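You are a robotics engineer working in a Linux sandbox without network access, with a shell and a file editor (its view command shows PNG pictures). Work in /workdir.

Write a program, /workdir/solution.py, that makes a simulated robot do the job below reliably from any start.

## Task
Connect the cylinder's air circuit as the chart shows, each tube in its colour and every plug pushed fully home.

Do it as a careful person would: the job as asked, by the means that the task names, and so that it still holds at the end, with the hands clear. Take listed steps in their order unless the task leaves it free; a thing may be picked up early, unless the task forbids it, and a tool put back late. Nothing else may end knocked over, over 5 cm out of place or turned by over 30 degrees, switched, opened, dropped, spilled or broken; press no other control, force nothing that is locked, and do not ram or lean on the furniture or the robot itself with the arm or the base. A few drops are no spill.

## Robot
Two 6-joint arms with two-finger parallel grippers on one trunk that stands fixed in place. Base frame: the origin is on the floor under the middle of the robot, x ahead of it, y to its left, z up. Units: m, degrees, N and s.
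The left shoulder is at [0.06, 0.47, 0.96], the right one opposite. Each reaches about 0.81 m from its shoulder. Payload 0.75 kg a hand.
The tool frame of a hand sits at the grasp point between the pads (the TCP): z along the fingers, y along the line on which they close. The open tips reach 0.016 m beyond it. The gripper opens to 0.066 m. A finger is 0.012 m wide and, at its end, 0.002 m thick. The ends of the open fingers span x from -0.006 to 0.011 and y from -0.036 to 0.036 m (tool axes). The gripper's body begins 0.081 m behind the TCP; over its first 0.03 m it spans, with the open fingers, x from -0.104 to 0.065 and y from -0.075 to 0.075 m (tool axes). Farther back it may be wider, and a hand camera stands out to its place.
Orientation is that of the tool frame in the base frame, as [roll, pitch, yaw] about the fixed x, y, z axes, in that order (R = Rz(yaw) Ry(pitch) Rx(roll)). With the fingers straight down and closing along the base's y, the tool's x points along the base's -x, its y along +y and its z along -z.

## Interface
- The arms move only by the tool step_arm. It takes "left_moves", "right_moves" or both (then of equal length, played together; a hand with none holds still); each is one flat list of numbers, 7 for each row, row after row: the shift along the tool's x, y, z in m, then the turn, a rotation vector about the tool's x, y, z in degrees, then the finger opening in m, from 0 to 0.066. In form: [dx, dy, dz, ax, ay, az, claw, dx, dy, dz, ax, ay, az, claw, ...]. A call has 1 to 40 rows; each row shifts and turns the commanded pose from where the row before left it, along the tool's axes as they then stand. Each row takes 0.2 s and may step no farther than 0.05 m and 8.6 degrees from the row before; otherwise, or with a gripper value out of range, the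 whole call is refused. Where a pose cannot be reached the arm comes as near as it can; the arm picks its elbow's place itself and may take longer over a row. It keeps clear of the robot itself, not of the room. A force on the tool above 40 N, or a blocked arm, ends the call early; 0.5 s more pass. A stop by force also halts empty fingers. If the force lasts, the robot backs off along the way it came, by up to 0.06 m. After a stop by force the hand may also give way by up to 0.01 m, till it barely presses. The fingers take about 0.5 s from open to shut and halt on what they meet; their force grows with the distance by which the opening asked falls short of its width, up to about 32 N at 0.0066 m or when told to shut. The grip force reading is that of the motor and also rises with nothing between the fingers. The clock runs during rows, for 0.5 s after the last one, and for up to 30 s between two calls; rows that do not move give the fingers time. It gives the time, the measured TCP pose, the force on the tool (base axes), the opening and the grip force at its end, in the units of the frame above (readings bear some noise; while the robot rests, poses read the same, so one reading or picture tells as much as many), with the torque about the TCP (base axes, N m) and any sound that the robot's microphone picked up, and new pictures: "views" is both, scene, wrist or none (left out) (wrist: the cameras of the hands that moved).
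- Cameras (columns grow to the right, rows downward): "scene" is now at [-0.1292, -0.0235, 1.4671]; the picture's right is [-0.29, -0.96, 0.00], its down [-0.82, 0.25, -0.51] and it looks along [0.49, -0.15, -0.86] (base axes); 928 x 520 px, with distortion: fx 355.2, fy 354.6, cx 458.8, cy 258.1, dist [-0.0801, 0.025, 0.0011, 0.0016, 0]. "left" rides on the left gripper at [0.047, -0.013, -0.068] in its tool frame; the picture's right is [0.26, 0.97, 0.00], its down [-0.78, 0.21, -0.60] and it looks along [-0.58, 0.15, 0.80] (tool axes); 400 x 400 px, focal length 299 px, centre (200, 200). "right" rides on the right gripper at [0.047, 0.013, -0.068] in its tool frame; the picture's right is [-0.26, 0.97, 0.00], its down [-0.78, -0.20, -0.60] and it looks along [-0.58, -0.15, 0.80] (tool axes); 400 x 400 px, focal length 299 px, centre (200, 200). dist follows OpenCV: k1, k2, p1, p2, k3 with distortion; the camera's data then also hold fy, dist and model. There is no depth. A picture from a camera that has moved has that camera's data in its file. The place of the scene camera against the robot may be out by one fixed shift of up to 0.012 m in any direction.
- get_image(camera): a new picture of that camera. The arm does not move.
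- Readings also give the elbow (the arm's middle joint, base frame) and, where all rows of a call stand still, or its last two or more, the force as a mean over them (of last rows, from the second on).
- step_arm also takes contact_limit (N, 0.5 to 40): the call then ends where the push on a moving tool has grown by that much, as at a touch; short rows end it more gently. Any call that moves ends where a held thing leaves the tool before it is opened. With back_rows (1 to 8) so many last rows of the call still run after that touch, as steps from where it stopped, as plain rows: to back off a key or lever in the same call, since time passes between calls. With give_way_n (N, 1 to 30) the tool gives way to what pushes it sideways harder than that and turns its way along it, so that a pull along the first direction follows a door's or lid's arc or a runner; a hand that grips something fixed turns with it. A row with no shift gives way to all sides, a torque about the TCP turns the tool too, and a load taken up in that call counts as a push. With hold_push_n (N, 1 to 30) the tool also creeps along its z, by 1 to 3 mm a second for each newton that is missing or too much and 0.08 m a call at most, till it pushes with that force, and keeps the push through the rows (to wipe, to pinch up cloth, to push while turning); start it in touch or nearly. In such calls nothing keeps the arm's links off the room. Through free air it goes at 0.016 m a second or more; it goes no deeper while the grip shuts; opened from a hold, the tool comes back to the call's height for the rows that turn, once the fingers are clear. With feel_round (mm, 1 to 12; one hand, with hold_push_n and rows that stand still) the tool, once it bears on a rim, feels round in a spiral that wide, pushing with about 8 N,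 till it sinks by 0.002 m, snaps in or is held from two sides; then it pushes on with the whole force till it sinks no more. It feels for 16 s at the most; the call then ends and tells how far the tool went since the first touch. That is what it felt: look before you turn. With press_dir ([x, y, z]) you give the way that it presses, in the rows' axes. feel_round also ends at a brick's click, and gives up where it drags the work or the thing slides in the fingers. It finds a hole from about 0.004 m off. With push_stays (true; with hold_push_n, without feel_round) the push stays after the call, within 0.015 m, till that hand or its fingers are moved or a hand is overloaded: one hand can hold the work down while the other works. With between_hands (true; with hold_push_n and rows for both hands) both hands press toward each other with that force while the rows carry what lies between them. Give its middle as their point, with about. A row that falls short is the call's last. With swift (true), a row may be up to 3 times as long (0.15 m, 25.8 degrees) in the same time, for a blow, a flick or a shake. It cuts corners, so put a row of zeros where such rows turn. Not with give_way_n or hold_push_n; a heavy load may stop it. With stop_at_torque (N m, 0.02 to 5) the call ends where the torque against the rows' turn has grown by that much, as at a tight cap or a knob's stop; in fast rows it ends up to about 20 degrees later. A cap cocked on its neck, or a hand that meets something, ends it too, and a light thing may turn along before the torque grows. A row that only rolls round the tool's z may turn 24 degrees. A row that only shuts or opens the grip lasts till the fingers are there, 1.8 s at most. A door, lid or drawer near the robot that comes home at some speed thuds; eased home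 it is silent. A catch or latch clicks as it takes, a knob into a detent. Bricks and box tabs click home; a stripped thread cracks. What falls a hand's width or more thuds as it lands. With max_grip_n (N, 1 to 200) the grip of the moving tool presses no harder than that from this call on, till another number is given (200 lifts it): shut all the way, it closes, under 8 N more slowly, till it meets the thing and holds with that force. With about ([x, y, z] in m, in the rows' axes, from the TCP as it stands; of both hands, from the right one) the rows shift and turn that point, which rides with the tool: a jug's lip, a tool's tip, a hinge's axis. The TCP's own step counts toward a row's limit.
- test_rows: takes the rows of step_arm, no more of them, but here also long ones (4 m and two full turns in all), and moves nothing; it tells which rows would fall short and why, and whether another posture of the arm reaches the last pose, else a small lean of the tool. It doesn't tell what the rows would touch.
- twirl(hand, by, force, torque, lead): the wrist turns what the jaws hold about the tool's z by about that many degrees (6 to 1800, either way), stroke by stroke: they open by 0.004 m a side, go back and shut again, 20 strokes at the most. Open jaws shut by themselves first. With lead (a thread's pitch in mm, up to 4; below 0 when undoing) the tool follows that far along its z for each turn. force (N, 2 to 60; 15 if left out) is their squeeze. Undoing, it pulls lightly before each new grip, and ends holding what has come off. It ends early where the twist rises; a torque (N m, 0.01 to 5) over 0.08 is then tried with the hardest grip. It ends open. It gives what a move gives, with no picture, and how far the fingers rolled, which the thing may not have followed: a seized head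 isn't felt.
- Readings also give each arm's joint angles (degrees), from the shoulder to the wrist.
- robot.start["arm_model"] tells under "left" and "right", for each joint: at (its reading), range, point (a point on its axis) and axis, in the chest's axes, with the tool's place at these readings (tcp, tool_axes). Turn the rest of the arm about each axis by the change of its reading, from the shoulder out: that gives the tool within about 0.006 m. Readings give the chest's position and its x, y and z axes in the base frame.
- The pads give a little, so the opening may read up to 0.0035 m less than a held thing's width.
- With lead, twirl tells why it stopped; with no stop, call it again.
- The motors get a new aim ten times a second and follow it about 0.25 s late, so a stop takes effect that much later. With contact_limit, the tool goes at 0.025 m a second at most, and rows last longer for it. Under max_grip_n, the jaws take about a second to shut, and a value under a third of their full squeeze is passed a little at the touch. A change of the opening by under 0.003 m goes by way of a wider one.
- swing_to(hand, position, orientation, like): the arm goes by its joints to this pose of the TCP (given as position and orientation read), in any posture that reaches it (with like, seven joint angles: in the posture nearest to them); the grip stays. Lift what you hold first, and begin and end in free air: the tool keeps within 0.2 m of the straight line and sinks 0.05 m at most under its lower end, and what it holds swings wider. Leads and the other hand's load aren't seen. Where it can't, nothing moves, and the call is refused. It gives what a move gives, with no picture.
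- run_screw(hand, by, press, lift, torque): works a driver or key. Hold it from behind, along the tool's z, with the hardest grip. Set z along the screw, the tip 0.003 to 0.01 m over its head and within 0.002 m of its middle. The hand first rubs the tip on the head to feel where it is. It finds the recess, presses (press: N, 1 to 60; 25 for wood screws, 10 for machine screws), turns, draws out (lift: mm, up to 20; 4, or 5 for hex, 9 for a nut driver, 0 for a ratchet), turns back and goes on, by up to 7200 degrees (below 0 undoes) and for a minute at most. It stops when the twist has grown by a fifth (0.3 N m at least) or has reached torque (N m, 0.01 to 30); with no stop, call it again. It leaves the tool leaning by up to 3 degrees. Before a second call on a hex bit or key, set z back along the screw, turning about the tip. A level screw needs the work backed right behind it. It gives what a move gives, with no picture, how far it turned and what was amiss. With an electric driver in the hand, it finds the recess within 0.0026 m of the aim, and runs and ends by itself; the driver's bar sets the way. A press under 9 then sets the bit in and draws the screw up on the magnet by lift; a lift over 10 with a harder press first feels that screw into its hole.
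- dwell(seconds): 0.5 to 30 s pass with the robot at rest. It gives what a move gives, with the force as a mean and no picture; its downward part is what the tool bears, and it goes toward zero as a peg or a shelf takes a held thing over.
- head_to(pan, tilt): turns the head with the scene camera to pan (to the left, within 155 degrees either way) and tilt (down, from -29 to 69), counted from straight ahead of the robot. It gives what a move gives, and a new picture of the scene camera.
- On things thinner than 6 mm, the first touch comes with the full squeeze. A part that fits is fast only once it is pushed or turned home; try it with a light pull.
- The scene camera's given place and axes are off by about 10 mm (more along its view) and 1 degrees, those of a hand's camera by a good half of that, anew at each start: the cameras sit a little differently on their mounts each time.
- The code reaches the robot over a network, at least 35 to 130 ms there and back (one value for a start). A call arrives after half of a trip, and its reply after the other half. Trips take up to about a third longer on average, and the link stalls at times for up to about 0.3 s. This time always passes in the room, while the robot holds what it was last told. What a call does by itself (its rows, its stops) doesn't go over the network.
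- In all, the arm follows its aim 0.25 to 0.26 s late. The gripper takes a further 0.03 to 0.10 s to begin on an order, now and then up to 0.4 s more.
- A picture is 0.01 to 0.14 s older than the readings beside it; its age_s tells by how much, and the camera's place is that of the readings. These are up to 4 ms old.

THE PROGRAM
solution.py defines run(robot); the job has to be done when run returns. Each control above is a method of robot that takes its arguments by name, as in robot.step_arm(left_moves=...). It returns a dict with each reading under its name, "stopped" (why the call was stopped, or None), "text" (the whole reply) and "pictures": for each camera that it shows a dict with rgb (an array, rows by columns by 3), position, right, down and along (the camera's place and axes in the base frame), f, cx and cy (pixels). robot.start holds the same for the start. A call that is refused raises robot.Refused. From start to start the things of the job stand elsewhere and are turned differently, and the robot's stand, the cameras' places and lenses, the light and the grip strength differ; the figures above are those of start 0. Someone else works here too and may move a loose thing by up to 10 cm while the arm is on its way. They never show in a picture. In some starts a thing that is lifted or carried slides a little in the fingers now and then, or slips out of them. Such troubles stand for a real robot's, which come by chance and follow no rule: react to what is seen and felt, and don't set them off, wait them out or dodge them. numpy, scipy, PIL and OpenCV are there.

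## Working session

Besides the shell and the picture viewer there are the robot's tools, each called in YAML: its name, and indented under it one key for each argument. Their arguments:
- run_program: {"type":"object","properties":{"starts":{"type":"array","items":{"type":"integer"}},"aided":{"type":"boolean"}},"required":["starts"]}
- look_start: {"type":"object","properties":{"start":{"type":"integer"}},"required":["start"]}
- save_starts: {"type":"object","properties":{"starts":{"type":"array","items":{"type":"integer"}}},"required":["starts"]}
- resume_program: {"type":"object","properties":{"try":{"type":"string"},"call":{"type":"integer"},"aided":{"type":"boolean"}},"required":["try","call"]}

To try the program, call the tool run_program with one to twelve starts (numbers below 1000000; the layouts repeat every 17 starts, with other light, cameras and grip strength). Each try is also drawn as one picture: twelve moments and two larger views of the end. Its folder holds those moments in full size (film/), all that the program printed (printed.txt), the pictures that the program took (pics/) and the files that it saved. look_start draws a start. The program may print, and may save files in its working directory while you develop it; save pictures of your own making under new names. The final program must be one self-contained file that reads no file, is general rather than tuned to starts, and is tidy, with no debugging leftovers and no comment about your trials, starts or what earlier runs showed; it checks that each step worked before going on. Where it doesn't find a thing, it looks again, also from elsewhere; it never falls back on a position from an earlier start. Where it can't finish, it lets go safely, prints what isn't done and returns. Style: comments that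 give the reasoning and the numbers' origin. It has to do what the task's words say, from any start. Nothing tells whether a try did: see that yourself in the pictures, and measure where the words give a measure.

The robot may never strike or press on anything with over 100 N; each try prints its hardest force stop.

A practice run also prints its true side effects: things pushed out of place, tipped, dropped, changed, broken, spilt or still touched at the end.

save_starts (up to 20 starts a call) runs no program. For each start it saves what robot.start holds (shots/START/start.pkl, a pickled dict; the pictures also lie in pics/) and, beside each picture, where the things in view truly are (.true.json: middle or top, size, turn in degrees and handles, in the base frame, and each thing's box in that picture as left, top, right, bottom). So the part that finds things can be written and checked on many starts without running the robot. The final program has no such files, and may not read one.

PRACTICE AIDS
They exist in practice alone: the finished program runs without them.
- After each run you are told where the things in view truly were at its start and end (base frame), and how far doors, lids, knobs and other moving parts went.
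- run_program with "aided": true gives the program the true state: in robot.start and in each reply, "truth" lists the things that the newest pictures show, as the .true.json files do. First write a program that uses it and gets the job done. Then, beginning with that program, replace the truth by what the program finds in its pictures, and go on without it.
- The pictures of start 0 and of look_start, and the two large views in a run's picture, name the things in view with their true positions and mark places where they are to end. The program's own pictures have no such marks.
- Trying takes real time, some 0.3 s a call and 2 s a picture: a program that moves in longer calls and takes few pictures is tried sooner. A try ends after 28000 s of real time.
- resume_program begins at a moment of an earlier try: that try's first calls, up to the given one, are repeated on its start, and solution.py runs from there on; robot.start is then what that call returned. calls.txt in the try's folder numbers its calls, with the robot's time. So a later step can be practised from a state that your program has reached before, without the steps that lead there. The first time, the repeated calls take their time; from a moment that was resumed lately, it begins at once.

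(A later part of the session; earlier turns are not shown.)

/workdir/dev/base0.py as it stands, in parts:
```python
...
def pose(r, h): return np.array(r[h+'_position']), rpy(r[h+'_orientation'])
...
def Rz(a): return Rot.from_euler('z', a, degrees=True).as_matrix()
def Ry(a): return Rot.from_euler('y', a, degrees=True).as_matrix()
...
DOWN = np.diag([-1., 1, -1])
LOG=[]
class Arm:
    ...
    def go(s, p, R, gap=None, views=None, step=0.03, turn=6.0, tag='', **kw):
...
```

View /workdir/runs/002_start0/film.png

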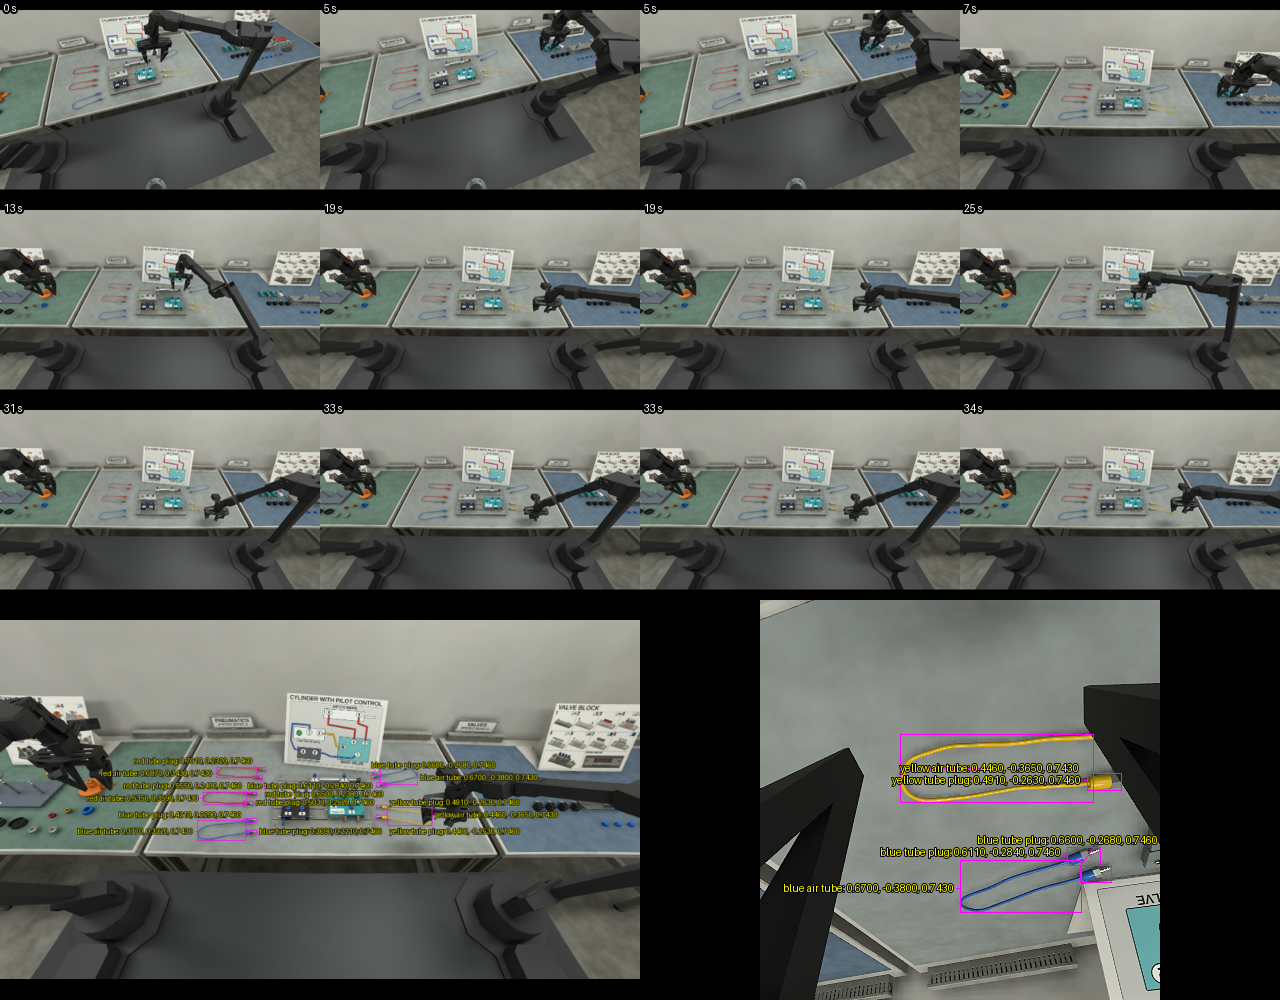

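```bash
cd /workdir; cat > dev/mont.py <<'EOF'
import sys, cv2, numpy as np, os
def mont(files, out, cols=4, scale=1.0):
    ims=[]
    for f in files:
        im=cv2.imread(f) if isinstance(f,str) else f
        if scale!=1: im=cv2.resize(im,None,fx=scale,fy=scale,interpolation=cv2.INTER_CUBIC if scale>1 else cv2.INTER_AREA)
        if isinstance(f,str):
            im=im.copy(); cv2.putText(im,os.path.basename(f)[:-4],(4,14),0,0.5,(0,0,0),3); cv2.putText(im,os.path.basename(f)[:-4],(4,14),0,0.5,(0,255,255),1)
        ims.append(im)
    H=max(i.shape[0] for i in ims); W=max(i.shape[1] for i in ims)
    cols=min(cols,len(ims)); rows=(len(ims)+cols-1)//cols
    M=np.zeros((rows*H,cols*W,3),np.uint8)
    for k,im in enumerate(ims): M[k//cols*H:k//cols*H+im.shape[0],k%cols*W:k%cols*W+im.shape[1]]=im
    cv2.imwrite(out,M)
if __name__=='__main__':
    mont(sys.argv[3:], '/tmp/m.png', int(sys.argv[1]), float(sys.argv[2]))
EOF
python3 dev/mont.py 4 1 runs/002_start0/pics/0{05,06,07,09,10,11,14,15,16,18,20,23}_right.png
```

```text
(no output)
```

View /tmp/m.png

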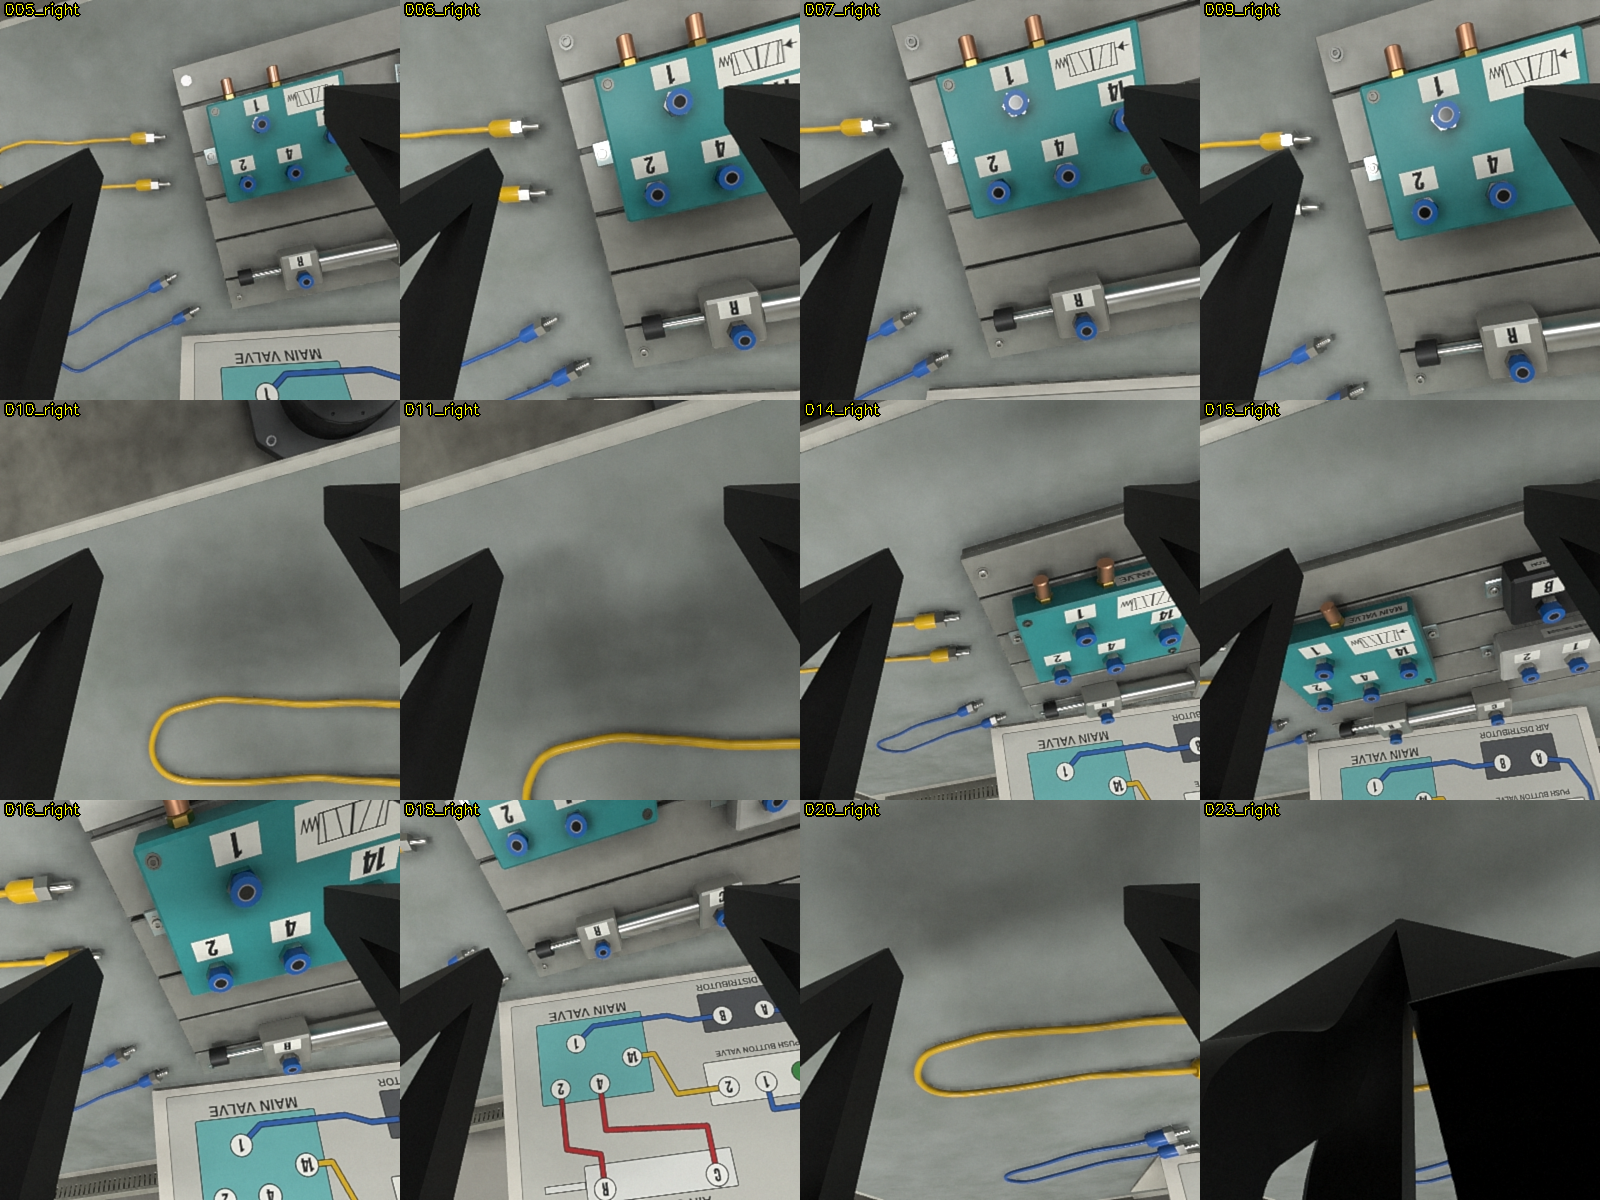

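```bash
cd /workdir; cat >> dev/base0.py <<'EOF'
L1, A1, L2, L3 = 0.3059, np.degrees(np.arctan2(0.06,0.3)), 0.300, 0.1997
def fk(h, q):
    s = 1 if h=='right' else -1
    S = np.array([0.06,-0.47*s,0.96])
    R = Rz(s*q[0])
    E = S + R @ Ry(q[1]+A1) @ [0,0,L1]
    R = R @ Ry(q[1]+q[3])
    W = E + R @ [0,0,L2]
    R = R @ Rz(s*q[4]) @ Ry(q[5]) @ Rz(s*q[6])
    return W + R @ [0,0,L3], R, E, W
def ik(h, p, R, flip=False):
    s = 1 if h=='right' else -1
    S = np.array([0.06,-0.47*s,0.96])
    w = p - R[:,2]*L3 - S
    az = np.degrees(np.arctan2(w[1], w[0])); d = np.linalg.norm(w)
    if d >= L1+L2: return None
    e = np.degrees(np.arccos((d*d-L1*L1-L2*L2)/(2*L1*L2)))
    a = np.degrees(np.arctan2(np.hypot(w[0],w[1]), w[2]) - np.arccos((d*d+L1*L1-L2*L2)/(2*d*L1)))
    q2, q4 = a-A1, e+A1
    M = (Rz(az) @ Ry(q2+q4)).T @ R
    q5, q6, q7 = Rot.from_matrix(M).as_euler('ZYZ', degrees=True)
    if flip: q5, q6, q7 = (q5+360)%360-180, -q6, (q7+360)%360-180
    return np.array([s*az, q2, 0, q4, s*q5, q6, s*q7])
def tool(az, tilt):
    """fingers lean tilt degrees from straight down toward azimuth az, camera on the under side"""
    return Rz(az) @ Ry(180-tilt)
EOF
python3 - <<'EOF'
import sys; sys.path.insert(0,'dev')
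from base0 import *
for tag,p,R,r in pickle.load(open('runs/002_start0/log.pkl','rb')):
    for h in ('left','right'):
        q=r[h+'_joint angles']; P,RR,E,W=fk(h,q); mp,mR=pose(r,h)
        print(h,((P-mp)*1000).round(1),np.degrees(Rot.from_matrix(mR@RR.T).as_rotvec()).round(1), (ik(h,mp,mR)-q).round(1))
EOF
python3 - <<'EOF'
import sys; sys.path.insert(0,'/workdir/dev')
from base0 import *
import json
# rectify scene pictures to the port plane
out=[]
for s in range(17):
    d=pickle.load(open(f'/workdir/shots/{s}/start.pkl','rb'))['pictures']['scene']
    X,Y=np.meshgrid(np.linspace(0.8,0.25,367),np.linspace(0.3,-0.3,400),indexing='ij')
    P=np.stack([X,Y,0*X+0.78],-1).reshape(-1,3)
    Rc=np.array([d['right'],d['down'],d['along']])
    K=np.array([[d['f'],0,d['cx']],[0,d['fy'],d['cy']],[0,0,1]])
    uv,_=cv2.projectPoints((P-d['position'])@Rc.T,np.zeros(3),np.zeros(3),K,d['dist'])
    uv=uv.reshape(367,400,2).astype(np.float32)
    out.append(cv2.remap(d['rgb'][...,::-1],uv[...,0],uv[...,1],cv2.INTER_CUBIC))
from mont import mont
mont(out,'/tmp/m.png',5)
EOF
```

```text
left [0.6 0.4 0.6] [-0.1  0.   0.1] [ 0.  -0.1  0.   0.2  0.  -0.   0.1]
right [ 0.1  0.4 -0.1] [ 0.  -0.1 -0.1] [ 0.  -0.1  0.   0.2 -0.1 -0.1  0.1]
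left [0.2 0.2 0.2] [-0.   0.   0.1] [ 0.  -0.   0.   0.1  0.  -0.   0.1]
right [ 0.4 -0.2 -0. ] [-0.1 -0.1  0. ] [ 0.1 -0.2  0.   0.1 -0.1 -0.1  0. ]
left [0.4 0.2 0.2] [-0.   0.   0.1] [ 0.  -0.1  0.   0.1  0.   0.   0.1]
right [0.3 0.1 0. ] [-0.  -0.1  0.1] [-0.  -0.1  0.   0.1  0.  -0.  -0.1]
left [ 0.1 -0.  -0.3] [ 0.  -0.2  0.1] [-0.  -0.1  0.   0.1  0.  -0.1  0.1]
right [0.3 0.3 0.1] [-0.1  0.1 -0.1] [-0.  -0.2  0.   0.4 -0.  -0.1  0.1]
left [ 0.4 -0.1  0.2] [ 0.  -0.1  0.1] [-0.1 -0.1  0.   0.1  0.  -0.1  0.1]
right [ 0.  -0.1 -0.5] [-0.  -0.2  0.1] [ 0.  -0.2  0.   0.2 -0.1 -0.2 -0.1]
left [ 0.4 -0.1  0.2] [ 0.  -0.1  0.1] [-0.1 -0.1  0.   0.1  0.  -0.1  0.1]
right [ 0.   0.  -0.4] [-0.  -0.1  0. ] [ 0.  -0.5  0.   0.9 -0.2 -0.4 -0.1]
left [0.5 0.  0.2] [ 0.  -0.1  0.1] [-0.  -0.1  0.   0.2  0.  -0.1  0.1]
right [ 0.   0.3 -0.8] [ 0.  -0.1 -0. ] [-0.  -1.3  0.   2.4 -0.3 -1.2 -0.4]
left [0.6 0.1 0.1] [ 0.  -0.1  0.1] [-0.  -0.2  0.   0.2  0.  -0.1  0.1]
right [ 0.2 -0.1 -0.6] [-0.  -0.1 -0.1] [ 0.  -0.2  0.   0.1  0.  -0.   0.1]
left [0.7 0.2 0.1] [ 0.  -0.1  0.1] [-0.  -0.2  0.   0.2  0.  -0.1  0.1]
right [ 0.3 -0.1  0. ] [ 0.  0. -0.] [ 0.  -0.   0.   0.1  0.  -0.   0. ]
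left [0.5 0.2 0.4] [-0.   0.   0.1] [-0.  -0.1  0.   0.2  0.  -0.   0.1]
right [ 0.1 -0.1 -0.2] [-0.  -0.1 -0. ] [ 0.1 -0.1  0.   0.1 -0.1 -0.1  0.1]
left [0.6 0.3 0.3] [-0.   0.   0.1] [ 0.  -0.1  0.   0.2  0.  -0.   0.1]
right [ 0.3  0.5 -0.3] [ 0.  -0.  -0.1] [-0.  -0.1  0.   0.1 -0.   0.   0.1]
left [0.7 0.3 0.2] [-0.   0.   0.1] [-0.  -0.1  0.   0.2  0.  -0.   0.1]
right [-0.1  0.5 -0. ] [-0.1 -0.1  0. ] [ 0.  -0.1  0.   0.1 -0.1 -0.   0. ]
left [0.7 0.3 0.2] [-0.  0.  0.] [-0.  -0.1  0.   0.2  0.  -0.   0. ]
right [0.5 0.3 0.2] [-0.  -0.  -0.1] [ 0.  -0.1  0.   0.2 -0.1 -0.1  0.2]
left [0.2 0.3 0.6] [-0.  0.  0.] [ 0.  -0.   0.   0.1  0.  -0.1  0.1]
right [-0.3  0.5  0.4] [ 0.   0.  -0.1] [-0.1 -0.   0.   0.1  0.  -0.1  0.1]
left [0.2 0.3 0.5] [-0.  0.  0.] [ 0.  -0.   0.   0.1  0.  -0.1  0.1]
right [-0.1  0.3  0.1] [-0.1 -0.  -0. ] [-0.   0.   0.   0.  -0.1 -0.   0.1]
left [0.3 0.3 0.4] [-0.  0.  0.] [ 0.  -0.1  0.   0.1  0.  -0.   0. ]
right [ 0.5  0.2 -0.2] [-0.  -0.1 -0. ] [ 0.  -0.1  0.   0.2 -0.2 -0.1  0.3]
left [0.3 0.3 0.4] [-0.  -0.1  0. ] [ 0.  -0.1  0.   0.2  0.  -0.1  0. ]
right [0.5 0.2 0.1] [ 0.1 -0.  -0.1] [-0.  -0.   0.   0.1  0.1 -0.1  0.1]
left [0.3 0.3 0.4] [-0.  -0.1  0. ] [ 0.  -0.1  0.   0.2  0.  -0.1  0. ]
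right [-0.1 -0.  -0.5] [ 0.1 -0.1 -0. ] [ 0.  -0.1  0.   0.1 -0.  -0.1  0.1]
left [0.4 0.4 0.3] [ 0.1 -0.1 -0.1] [ 0.1 -0.2  0.   0.2 -0.  -0.1  0. ]
right [ 0.6  0.3 -0. ] [ 0.1 -0.  -0.1] [-0.  -0.2  0.   0.2  0.  -0.1  0. ]
```

View /tmp/m.png

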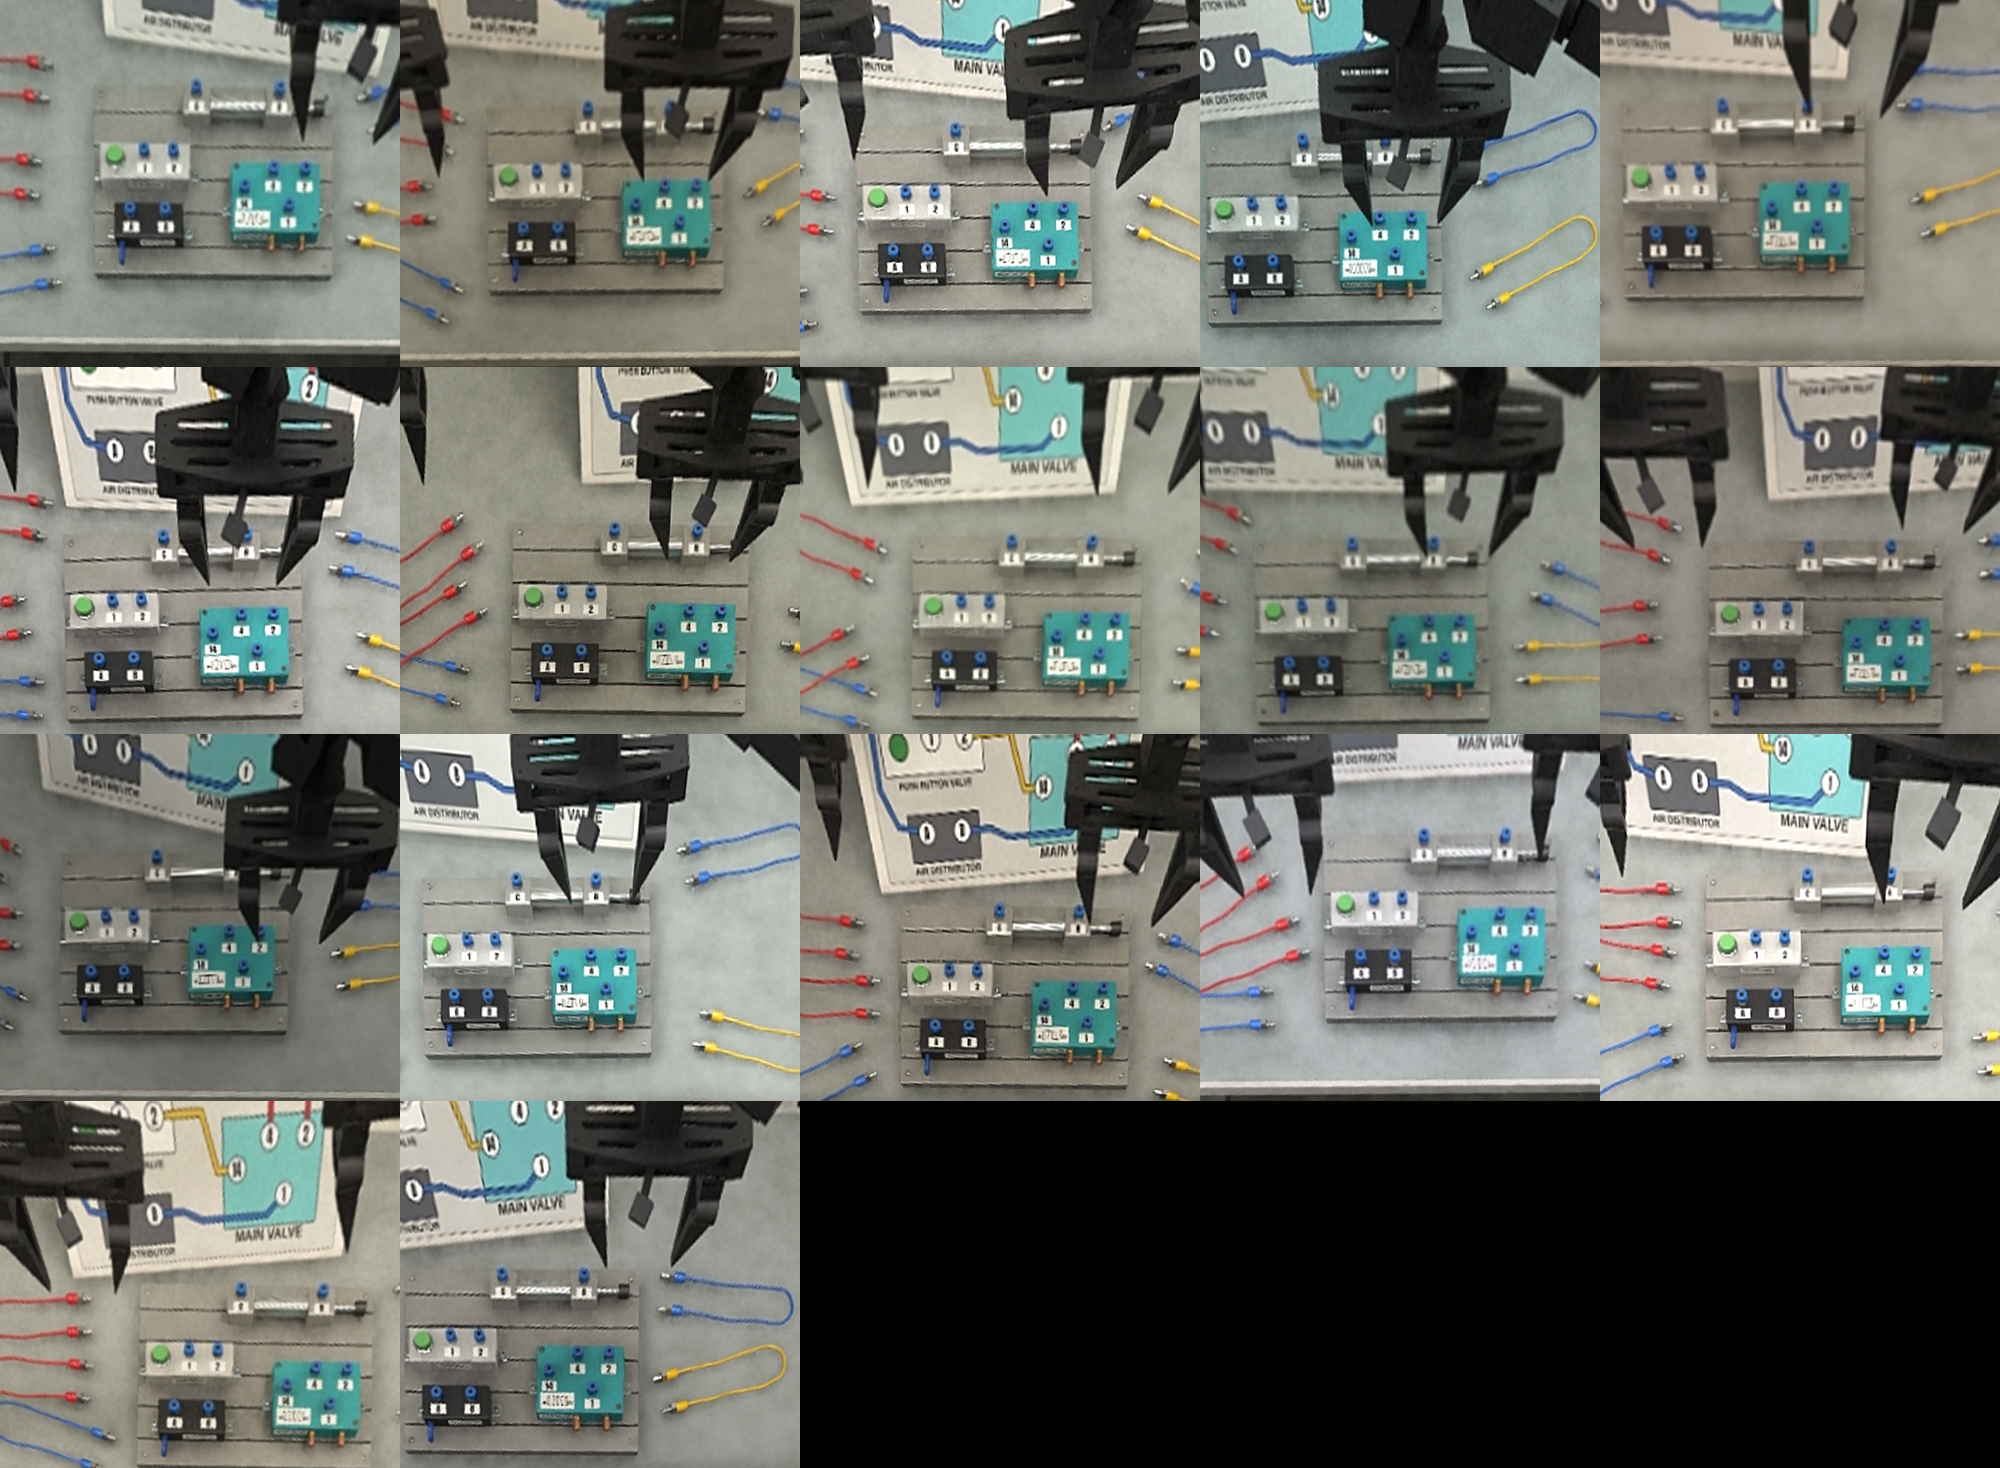

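```bash
cd /workdir; cat dev/base0.py > solution.py; cat >> solution.py <<'EOF'
SH={'left':np.array([0.06,0.47,0.96]),'right':np.array([0.06,-0.47,0.96])}
def azi(h,p): return np.degrees(np.arctan2(p[1]-SH[h][1],p[0]-SH[h][0]))
def safe(A,p,R,**kw):
    q=ik(A.h,np.array(p),R)
    if q is None or q[3]<20 or abs(q[5])>122 or q[1]>68:
        print('skip',p,q); return None
    return A.go(p,R,**kw)
def run(robot):
    L, R = Arm(robot,'left'), Arm(robot,'right')
    L.go([0.3,0.55,1.05], DOWN); R.go([0.3,-0.45,1.05], DOWN)
    r = robot.head_to(pan=0, tilt=48)
    for p,t in (([0.42,-0.12,0.95],0),([0.42,-0.08,0.88],0),([0.46,-0.04,0.86],15),([0.5,-0.05,0.86],30),([0.50,-0.05,0.83],45),([0.49,-0.06,0.83],60),([0.6,-0.1,0.85],45),([0.64,-0.12,0.83],60),([0.45,0.04,0.85],45),([0.44,0.05,0.83],60)):
        safe(R,p,tool(azi('right',p),t),views='wrist')
    R.go([0.4,-0.3,0.95], tool(30,30))
    for p,t in (([0.40,0.15,0.95],0),([0.42,0.10,0.88],0),([0.46,0.08,0.86],15),([0.5,0.06,0.86],30),([0.53,0.09,0.83],45),([0.53,0.09,0.83],60),([0.6,0.05,0.86],55),([0.44,0.11,0.83],60)):
        safe(L,p,tool(azi('left',p),t),views='wrist')
    L.go([0.4,0.2,0.95], tool(-45,45))
    L.go([0.36,-0.02,0.88], tool(-75,50))
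    T=tool(80,30); d=np.array([np.cos(np.radians(80)),np.sin(np.radians(80)),0])
    g=np.array([0.44,-0.253,0.746])-0.007*d
    R.go(g-T[:,2]*0.06,T,views='both')
    R.go(g-T[:,2]*0.009+[0,0,0.02],T,views='both',gap=0.035)
    for dz in (0.012,0.008,0.004,0.0,-0.004):
        R.go(g-T[:,2]*0.009+[0,0,dz],T,views='wrist',step=0.004)
    r=R.go(R.p,T,gap=0.0,views='both'); print(r['text'])
    r=R.go(R.p+[0,0,0.05],T,views='both',step=0.01); print(r['text'])
    r=R.go([0.44,-0.22,0.88],tool(50,45),views='both',step=0.01)
    p=np.array([0.46,-0.125,0.84])
    r=R.go(p,tool(azi('right',p),60),views='both',step=0.01)
    robot.get_image(camera='left')
    r=R.go(p-[0,0,0.015],tool(azi('right',p),60),views='both',step=0.01)
    robot.get_image(camera='left')
    print(r['truth'])
    pickle.dump(LOG, open('log.pkl','wb'))
EOF
```

```text
(no output)
```

run_program:
  starts: [0]
  aided: true

```text
start 0: the program ran to its end; ended at 60 s after 38 calls; force stops 0; side effects: pn yellow tube2 a is still touched; picture: runs/003_start0/film.png
truly, at the start (base frame, m): blue air tube middle [0.377, 0.332, 0.743]; blue tube plug middle [0.369, 0.221, 0.746], turned 9.0 degrees; blue tube plug middle [0.421, 0.229, 0.746], turned 9.0 degrees; blue air tube middle [0.67, -0.38, 0.743]; blue tube plug middle [0.611, -0.284, 0.746], turned 18.0 degrees; blue tube plug middle [0.66, -0.268, 0.746], turned 18.0 degrees; yellow air tube middle [0.446, -0.365, 0.743]; yellow tube plug middle [0.44, -0.253, 0.746], turned -10.0 degrees; yellow tube plug middle [0.491, -0.263, 0.746], turned -10.0 degrees; red air tube middle [0.687, 0.343, 0.743]; red tube plug middle [0.65, 0.238, 0.746], turned -6.0 degrees; red tube plug middle [0.701, 0.232, 0.746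], turned -6.0 degrees; red air tube middle [0.535, 0.359, 0.743]; red tube plug middle [0.503, 0.252, 0.746], turned -4.0 degrees; red tube plug middle [0.555, 0.249, 0.746], turned -4.0 degrees; hand wheel middle [0.46, 0.885, 0.747], turned -90.0 degrees
truly, at the end (base frame, m): blue air tube middle [0.377, 0.332, 0.743]; blue tube plug middle [0.369, 0.221, 0.746], turned 9.0 degrees; blue tube plug middle [0.421, 0.229, 0.746], turned 9.0 degrees; blue air tube middle [0.67, -0.38, 0.743]; blue tube plug middle [0.611, -0.284, 0.746], turned 18.0 degrees; blue tube plug middle [0.66, -0.268, 0.746], turned 18.0 degrees; yellow air tube middle [0.392, -0.203, 0.757]; yellow tube plug middle [0.47, -0.123, 0.822], turned -11.0 degrees; red air tube middle [0.687, 0.343, 0.743]; red tube plug middle [0.65, 0.238, 0.746], turned -6.0 degrees; red tube plug middle [0.701, 0.232, 0.746], turned -6.0 degrees; red air tube middle [0.535, 0.359, 0.743]; red tube plug middle [0.503, 0.252, 0.746], turned -4.0 degrees; circuit chart middle [0.814, -0.087, 0.873], turned -98.0 degrees
[-2.6, -3.3, 1.6] gap 0.013 None t 59.1 real 4.2 [39.6, 27.7, 0.0, 119.7, 174.9, 26.9, -174.9]
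 right cmd [ 0.46  -0.125  0.825] err mm [-0.2 -2.3  3.1] rot [1.  1.5 0.5] F [-2.1, -3.3, 2.7] gap 0.013 None t 60.2 real 2.0 [39.7, 30.4, 0.0, 119.3, 175.5, 29.4, -175.4]
[{'name': 'blue air tube', 'centre': [0.377, 0.332, 0.743], 'corners': [[0.346, 0.398, 0.742], [0.367, 0.238, 0.746], [0.418, 0.246, 0.746], [0.382, 0.406, 0.742]], 'top_z': 0.746}, {'name': 'blue tube plug', 'centre': [0.369, 0.221, 0.746], 'size': [0.015, 0.013, 0.039], 'yaw': 9.0, 'tilt': 90, 'foot_top_z': [0.737, 0.756]}, {'name': 'blue tube plug', 'centre': [0.421, 0.229, 0.746], 'size': [0.015, 0.013, 0.039], 'yaw': 9.0, 'tilt': 90, 'foot_top_z': [0.737, 0.756]}, {'name': 'blue air tube', 'centre': [0.67, -0.38, 0.743], 'corners': [[0.617, -0.301, 0.746], [0.676, -0.457, 0.742], [0.715, -0.441, 0.742], [0.666, -0.285, 0.746]], 'top_z': 0.746}, {'name': 'blue tube plug', 'centre': [0.611, -0.284, 0.746], 'size': [0.015, 0.013, 0.039], 'yaw': 18.0, 'tilt': 90, 'foot_top_z': [0.737, 0.756]}, {'name': 'blue tube plug', 'centre': [0.66, -0.268, 0.746], 'size': [0.015, 0.013, 0.039], 'yaw': 18.0, 'tilt': 90, 'foot_top_z': [0.737, 0.756]}, {'name': 'yellow air tube', 'centre': [0.392, -0.203, 0.757], 'corners': [[0.323, -0.196, 0.745], [0.33, -0.237, 0.742], [0.489, -0.236, 0.747], [0.458, -0.133, 0.813]], 'top_z': 0.813}, {'name': 'yellow tube plug', 'centre': [0.47, -0.123, 0.822], 'size': [0.015, 0.013, 0.039], 'yaw': -11.0, 'tilt': 118, 'foot_top_z': [0.804, 0.84]}, {'name': 'red air tube', 'centre': [0.687, 0.343, 0.743], 'corners': [[0.652, 0.255, 0.746], [0.703, 0.249, 0.746], [0.713, 0.414, 0.742], [0.676, 0.422, 0.742]], 'top_z': 0.746}, {'name': 'red tube plug', 'centre': [0.65, 0.238, 0.746], 'size': [0.015, 0.013, 0.039], 'yaw': -6.0, 'tilt': 90, 'foot_top_z': [0.737, 0.756]}, {'name': 'red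 tube plug', 'centre': [0.701, 0.232, 0.746], 'size': [0.015, 0.013, 0.039], 'yaw': -6.0, 'tilt': 90, 'foot_top_z': [0.737, 0.756]}, {'name': 'red air tube', 'centre': [0.535, 0.359, 0.743], 'corners': [[0.504, 0.269, 0.746], [0.556, 0.266, 0.746], [0.557, 0.431, 0.742], [0.521, 0.437, 0.742]], 'top_z': 0.746}, {'name': 'red tube plug', 'centre': [0.503, 0.252, 0.746], 'size': [0.015, 0.013, 0.039], 'yaw': -4.0, 'tilt': 90, 'foot_top_z': [0.737, 0.756]}, {'name': 'circuit chart', 'centre': [0.814, -0.087, 0.873], 'size': [0.42, 0.193, 0.265], 'yaw': -98.0, 'tilt': 0, 'foot_top_z': [0.74, 1.005]}]
```

```bash
cd /workdir; cut -c1-230 runs/003_start0/printed.txt | grep -v '^left_\|^chest\|^head' | head -90; ls runs/003_start0/pics | grep png | tr '\n' ' '; python3 dev/mont.py 5 1 $(ls runs/003_start0/pics/*png | grep -v 'scene\|000_' | head -20)
```

```text
 left cmd [0.3  0.55 1.05] err mm [ 2.2  2.7 -1.7] rot [ 0.2  0.5 -0.1] F [2.8, 0.7, 1.1] gap 0.0659 None t 2.0 real 0.7 [-18.5, -19.2, 0.0, 112.0, -0.4, 87.6, -18.7]
 right cmd [ 0.3  -0.45  1.05] err mm [ 2.8  0.1 -1.6] rot [ 0.5  0.2 -0. ] F [3.1, 1.1, 1.2] gap 0.0659 None t 4.8 real 1.0 [4.4, -21.7, 0.0, 114.1, 0.5, 87.8, 4.4]
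 right cmd [ 0.42 -0.12  0.95] err mm [-1.3 -2.4  0.5] rot [ 0.2  0.1 -0.3] F [-4.8, -4.5, -0.5] gap 0.0659 None t 9.2 real 1.7 [44.0, 30.1, 0.0, 67.4, 0.2, 82.5, 0.1]
 right cmd [ 0.42 -0.08  0.88] err mm [-0.1 -3.5  1.9] rot [-0.2  0.2 -0.2] F [-3.6, -4.3, -0.1] gap 0.0659 None t 10.4 real 0.8 [47.1, 39.8, 0.0, 63.9, 0.0, 76.7, -0.1]
 right cmd [ 0.46 -0.04  0.86] err mm [-1.2 -1.3  1.6] rot [-0.3  0.3 -0.2] F [-3.2, -2.9, 0.1] gap 0.0659 None t 11.6 real 0.9 [47.1, 42.8, 0.0, 63.6, -0.1, 59.0, 0.2]
 right cmd [ 0.5  -0.05  0.86] err mm [ -3.3  -0.4 -17.7] rot [-1.5  1.6  0.3] F [5.2, 4.7, -1.8] gap 0.0659 None t 12.8 real 1.2 [43.8, 40.9, 0.0, 74.4, 0.2, 36.9, -0.4]
 right cmd [ 0.5  -0.05  0.83] err mm [ -1.9   0.  -10.8] rot [-1.   1.1  0.2] F [3.6, 3.1, -1.1] gap 0.0659 None t 14.0 real 0.7 [43.7, 39.5, 0.0, 89.6, 1.1, 7.5, -1.2]
 right cmd [ 0.49 -0.06  0.83] err mm [ -1.   -0.7 -13. ] rot [-1.1  1.2 -0.1] F [3.3, 2.8, -1.9] gap 0.0659 None t 15.2 real 0.7 [43.7, 39.0, 0.0, 102.3, 0.2, -19.6, -0.2]
 right cmd [ 0.6  -0.1   0.85] err mm [-5.2  2.4  2.6] rot [0.4 0.2 0.3] F [-4.9, -3.9, -0.6] gap 0.0659 None t 16.6 real 0.8 [34.8, 42.9, 0.0, 76.2, 0.7, 15.9, -0.4]
 right cmd [ 0.64 -0.12  0.83] err mm [0.1 3.2 7.6] rot [ 0.4 -0.   0.2] F [0.9, -0.1, 1.9] gap 0.0659 None t 18.0 real 1.1 [31.3, 48.5, 0.0, 77.8, -2.1, -6.4, 2.3]
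 right cmd [0.45 0.04 0.85] err mm [ -0.3  -7.9 -23.7] rot [-2.   1.2 -0. ] F [-1.0, 0.2, -2.6] gap 0.0659 None t 20.4 real 1.2 [52.2, 43.3, 0.0, 79.8, 0.5, 14.2, -1.0]
 right cmd [0.44 0.05 0.83] err mm [3.9 0.6 8. ] rot [ 0.2 -0.1 -0. ] F [0.8, 1.7, 1.7] gap 0.0659 None t 21.6 real 0.8 [53.5, 43.4, 0.0, 88.3, -1.5, -11.9, 1.2]
 right cmd [ 0.4  -0.3   0.95] err mm [ 1.7  2.9 -4.5] rot [0.4 0.4 0.1] F [3.1, 1.7, -1.1] gap 0.0659 None t 24.8 real 1.1 [25.4, -7.1, 0.0, 126.3, 5.3, 31.2, -8.5]
 left cmd [0.4  0.15 0.95] err mm [-0.2  3.6 -7.5] rot [ 1.4 -0.1  0.5] F [-3.5, 3.1, -1.6] gap 0.0659 None t 28.4 real 2.0 [43.4, 23.8, 0.0, 79.4, -1.1, 77.8, 0.9]
 left cmd [0.42 0.1  0.88] err mm [ 0.2  6.5 -6.6] rot [ 1.4 -0.   0.5] F [-3.8, 3.7, 0.1] gap 0.0659 None t 29.6 real 0.7 [45.7, 37.3, 0.0, 70.1, -1.1, 73.8, 0.6]
 left cmd [0.46 0.08 0.86] err mm [ 0.4  4.5 -7.2] rot [ 1.5  0.  -0.2] F [1.7, -1.6, 1.4] gap 0.0659 None t 30.8 real 0.7 [44.3, 37.7, 0.0, 74.7, -1.3, 53.8, 0.3]
 left cmd [0.5  0.06 0.86] err mm [ 0.7  2.9 -4.7] rot [ 1.4  0.1 -0.2] F [0.8, -0.5, 2.4] gap 0.0659 None t 32.0 real 1.1 [43.0, 38.2, 0.0, 77.4, -1.2, 35.5, 0.3]
 left cmd [0.53 0.09 0.83] err mm [ 1.7  4.7 -5.2] rot [ 1.5  0.1 -0.1] F [1.4, 0.3, 1.8] gap 0.0659 None t 33.2 real 0.7 [38.7, 38.2, 0.0, 91.2, -4.2, 6.6, 3.1]
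 left cmd [0.53 0.09 0.83] err mm [ 2.8  4.2 -3.9] rot [ 1.4 -0.   0.5] F [1.0, -0.7, 0.9] gap 0.0659 None t 34.5 real 0.8 [38.7, 39.1, 0.0, 99.8, 2.1, -18.0, -3.0]
 left cmd [0.6  0.05 0.86] err mm [-0.6  4.7 -9.9] rot [ 1.   0.2 -0.1] F [-3.6, 4.2, 0.8] gap 0.0659 None t 35.8 real 0.8 [37.6, 47.2, 0.0, 73.4, -1.2, 5.2, 0.4]
 left cmd [0.44 0.11 0.83] err mm [  0.8   7.4 -20.3] rot [2.6 1.3 0.2] F [2.4, -2.8, -2.6] gap 0.0659 None t 37.6 real 1.3 [42.8, 32.1, 0.0, 119.8, 0.2, -29.2, -1.3]
 left cmd [0.4  0.2  0.95] err mm [ -2.5   0.3 -18. ] rot [1.8 1.1 0.1] F [-0.8, -0.6, -1.8] gap 0.0659 None t 40.1 real 1.0 [36.0, -0.2, 0.0, 127.5, -151.1, -11.7, 144.7]
 left cmd [ 0.36 -0.02  0.88] err mm [  0.2   6.8 -11.1] rot [ 1.8 -0.2  0.5] F [-3.1, 1.2, 1.1] gap 0.0659 None t 42.3 real 0.9 [52.7, 28.9, 0.0, 101.0, -103.4, -16.2, 88.4]
 right cmd [ 0.4336 -0.2894  0.798 ] err mm [-3.8  3.1  3.8] rot [ 0.4 -0.2 -0.1] F [-3.8, 0.0, 1.3] gap 0.0659 None t 44.6 real 2.5 [13.5, 24.0, 0.0, 117.9, 51.2, 36.4, -108.3]
 right cmd [ 0.438  -0.2643  0.7738] err mm [-3.   1.2  3.4] rot [0.6 0.4 0.1] F [-3.5, 0.1, 1.5] gap 0.0351 None t 45.7 real 1.7 [16.6, 29.3, 0.0, 114.8, 54.5, 34.2, -109.1]
 right cmd [ 0.438  -0.2643  0.7658] err mm [-1.8  2.1  4.1] rot [0.7 0.3 0.1] F [-3.0, -1.3, 1.6] gap 0.0351 None t 46.9 real 0.7 [16.6, 30.6, 0.0, 114.5, 55.7, 33.6, -110.5]
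 right cmd [ 0.438  -0.2643  0.7618] err mm [-1.9  2.2  3.3] rot [0.7 0.3 0.2] F [-3.6, -1.3, 2.7] gap 0.0351 None t 47.9 real 0.7 [16.7, 31.4, 0.0, 114.4, 56.5, 33.2, -111.5]
 right cmd [ 0.438  -0.2643  0.7578] err mm [-1.   2.4  5.7] rot [0.7 0.1 0.2] F [-2.3, -0.9, 1.7] gap 0.0351 None t 48.9 real 0.6 [16.7, 31.7, 0.0, 114.3, 57.1, 33.0, -112.3]
 right cmd [ 0.438  -0.2643  0.7538] err mm [-1.4  2.5  5. ] rot [0.7 0.2 0.2] F [-1.6, -0.3, 2.6] gap 0.0351 None t 49.9 real 0.7 [16.7, 32.4, 0.0, 114.3, 58.0, 32.7, -113.4]
 right cmd [ 0.438  -0.2643  0.7498] err mm [-0.9  2.5  8.5] rot [ 0.8 -0.1  0.4] F [-8.2, -5.7, 11.6] gap 0.0359 None t 50.9 real 0.8 [16.6, 32.5, 0.0, 114.3, 58.5, 32.6, -114.1]
 right cmd [ 0.438  -0.2643  0.7498] err mm [-1.3  4.   8.3] rot [1.  0.1 0.1] F [-6.0, -2.1, 9.6] gap 0.0135 None t 51.9 real 2.1 [16.7, 32.6, 0.0, 114.2, 58.9, 32.7, -114.1]
t: 51.9
right_position: [0.4367, -0.2603, 0.7581]
right_orientation: [179.7, 31.0, -100.1]
right_force: [-6.0, -2.1, 9.6]
right_mean force: [-7.26, -3.59, 11.12]
right_moment: [0.07, 0.19, 0.12]
right_finger_gap: 0.0135
right_grip_force: 31.8
right_joint angles: [16.7, 32.6, 0.0, 114.2, 58.9, 32.7, -114.1]
right_elbow: [0.263, -0.4091, 1.181]
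right joints allow a turn about the tool's z of: [290.0, -60.0]
 right cmd [ 0.438  -0.2643  0.7998] err mm [-3.   2.1 -8.7] rot [0.1 1.3 0. ] F [1.4, 0.7, -3.0] gap 0.0135 None t 53.6 real 2.8 [16.8, 27.4, 0.0, 114.1, 50.3, 36.1, -103.9]
t: 53.6
right_position: [0.435, -0.2622, 0.7911]
right_orientation: [178.5, 29.9, -100.7]
right_force: [1.4, 0.7, -3.0]
right_moment: [0.0, -0.08, -0.05]
right_finger_gap: 0.0135
right_grip_force: 31.3
right_joint angles: [16.8, 27.4, 0.0, 114.1, 50.3, 36.1, -103.9]
right_elbow: [0.2431, -0.415, 1.1991]
right joints allow a turn about the tool's z of: [280.0, -70.0]
 right cmd [ 0.44 -0.22  0.88] err mm [-0.4  1.4 -5.5] rot [0.  0.8 0.5] F [4.0, 1.6, -1.1] gap 0.0132 None t 56.3 real 3.8 [26.0, 12.6, 0.0, 125.2, 88.2, 17.4, -105.8]
 right cmd [ 0.46  -0.125  0.84 ] err mm [-0.1 -3.3  3.7] rot [0.9 1.5 0.5] F [-2.6, -3.3, 1.6] gap 0.013 None t 59.1 real 4.2 [39.6, 27.7, 0.0, 119.7, 174.9, 26.9, -174.9]
 right cmd [ 0.46  -0.125  0.825] err mm [-0.2 -2.3  3.1] rot [1.  1.5 0.5] F [-2.1, -3.3, 2.7] gap 0.013 None t 60.2 real 2.0 [39.7, 30.4, 0.0, 119.3, 175.5, 29.4, -175.4]
[{'name': 'blue air tube', 'centre': [0.377, 0.332, 0.743], 'corners': [[0.346, 0.398, 0.742], [0.367, 0.238, 0.746], [0.418, 0.246, 0.746], [0.382, 0.406, 0.742]], 'top_z': 0.746}, {'name': 'blue tube plug', 'centre': [0.369, 0.2
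000_left.png 000_right.png 000_scene.png 003_scene.png 004_right.png 005_right.png 006_right.png 008_right.png 009_right.png 010_right.png 011_right.png 013_right.png 014_right.png 015_right.png 018_left.png 019_left.png 020_left.png 022_left.png 023_left.png 024_left.png 025_left.png 027_left.png 031_right.png 031_scene.png 032_right.png 032_scene.png 033_right.png 034_right.png 035_right.png 036_right.png 037_right.png 039_right.png 039_scene.png 040_right.png 040_scene.png 041_right.png 041_scene.png 042_right.png 042_scene.png 043_left.png 044_right.png 044_scene.png 045_left.png 
```

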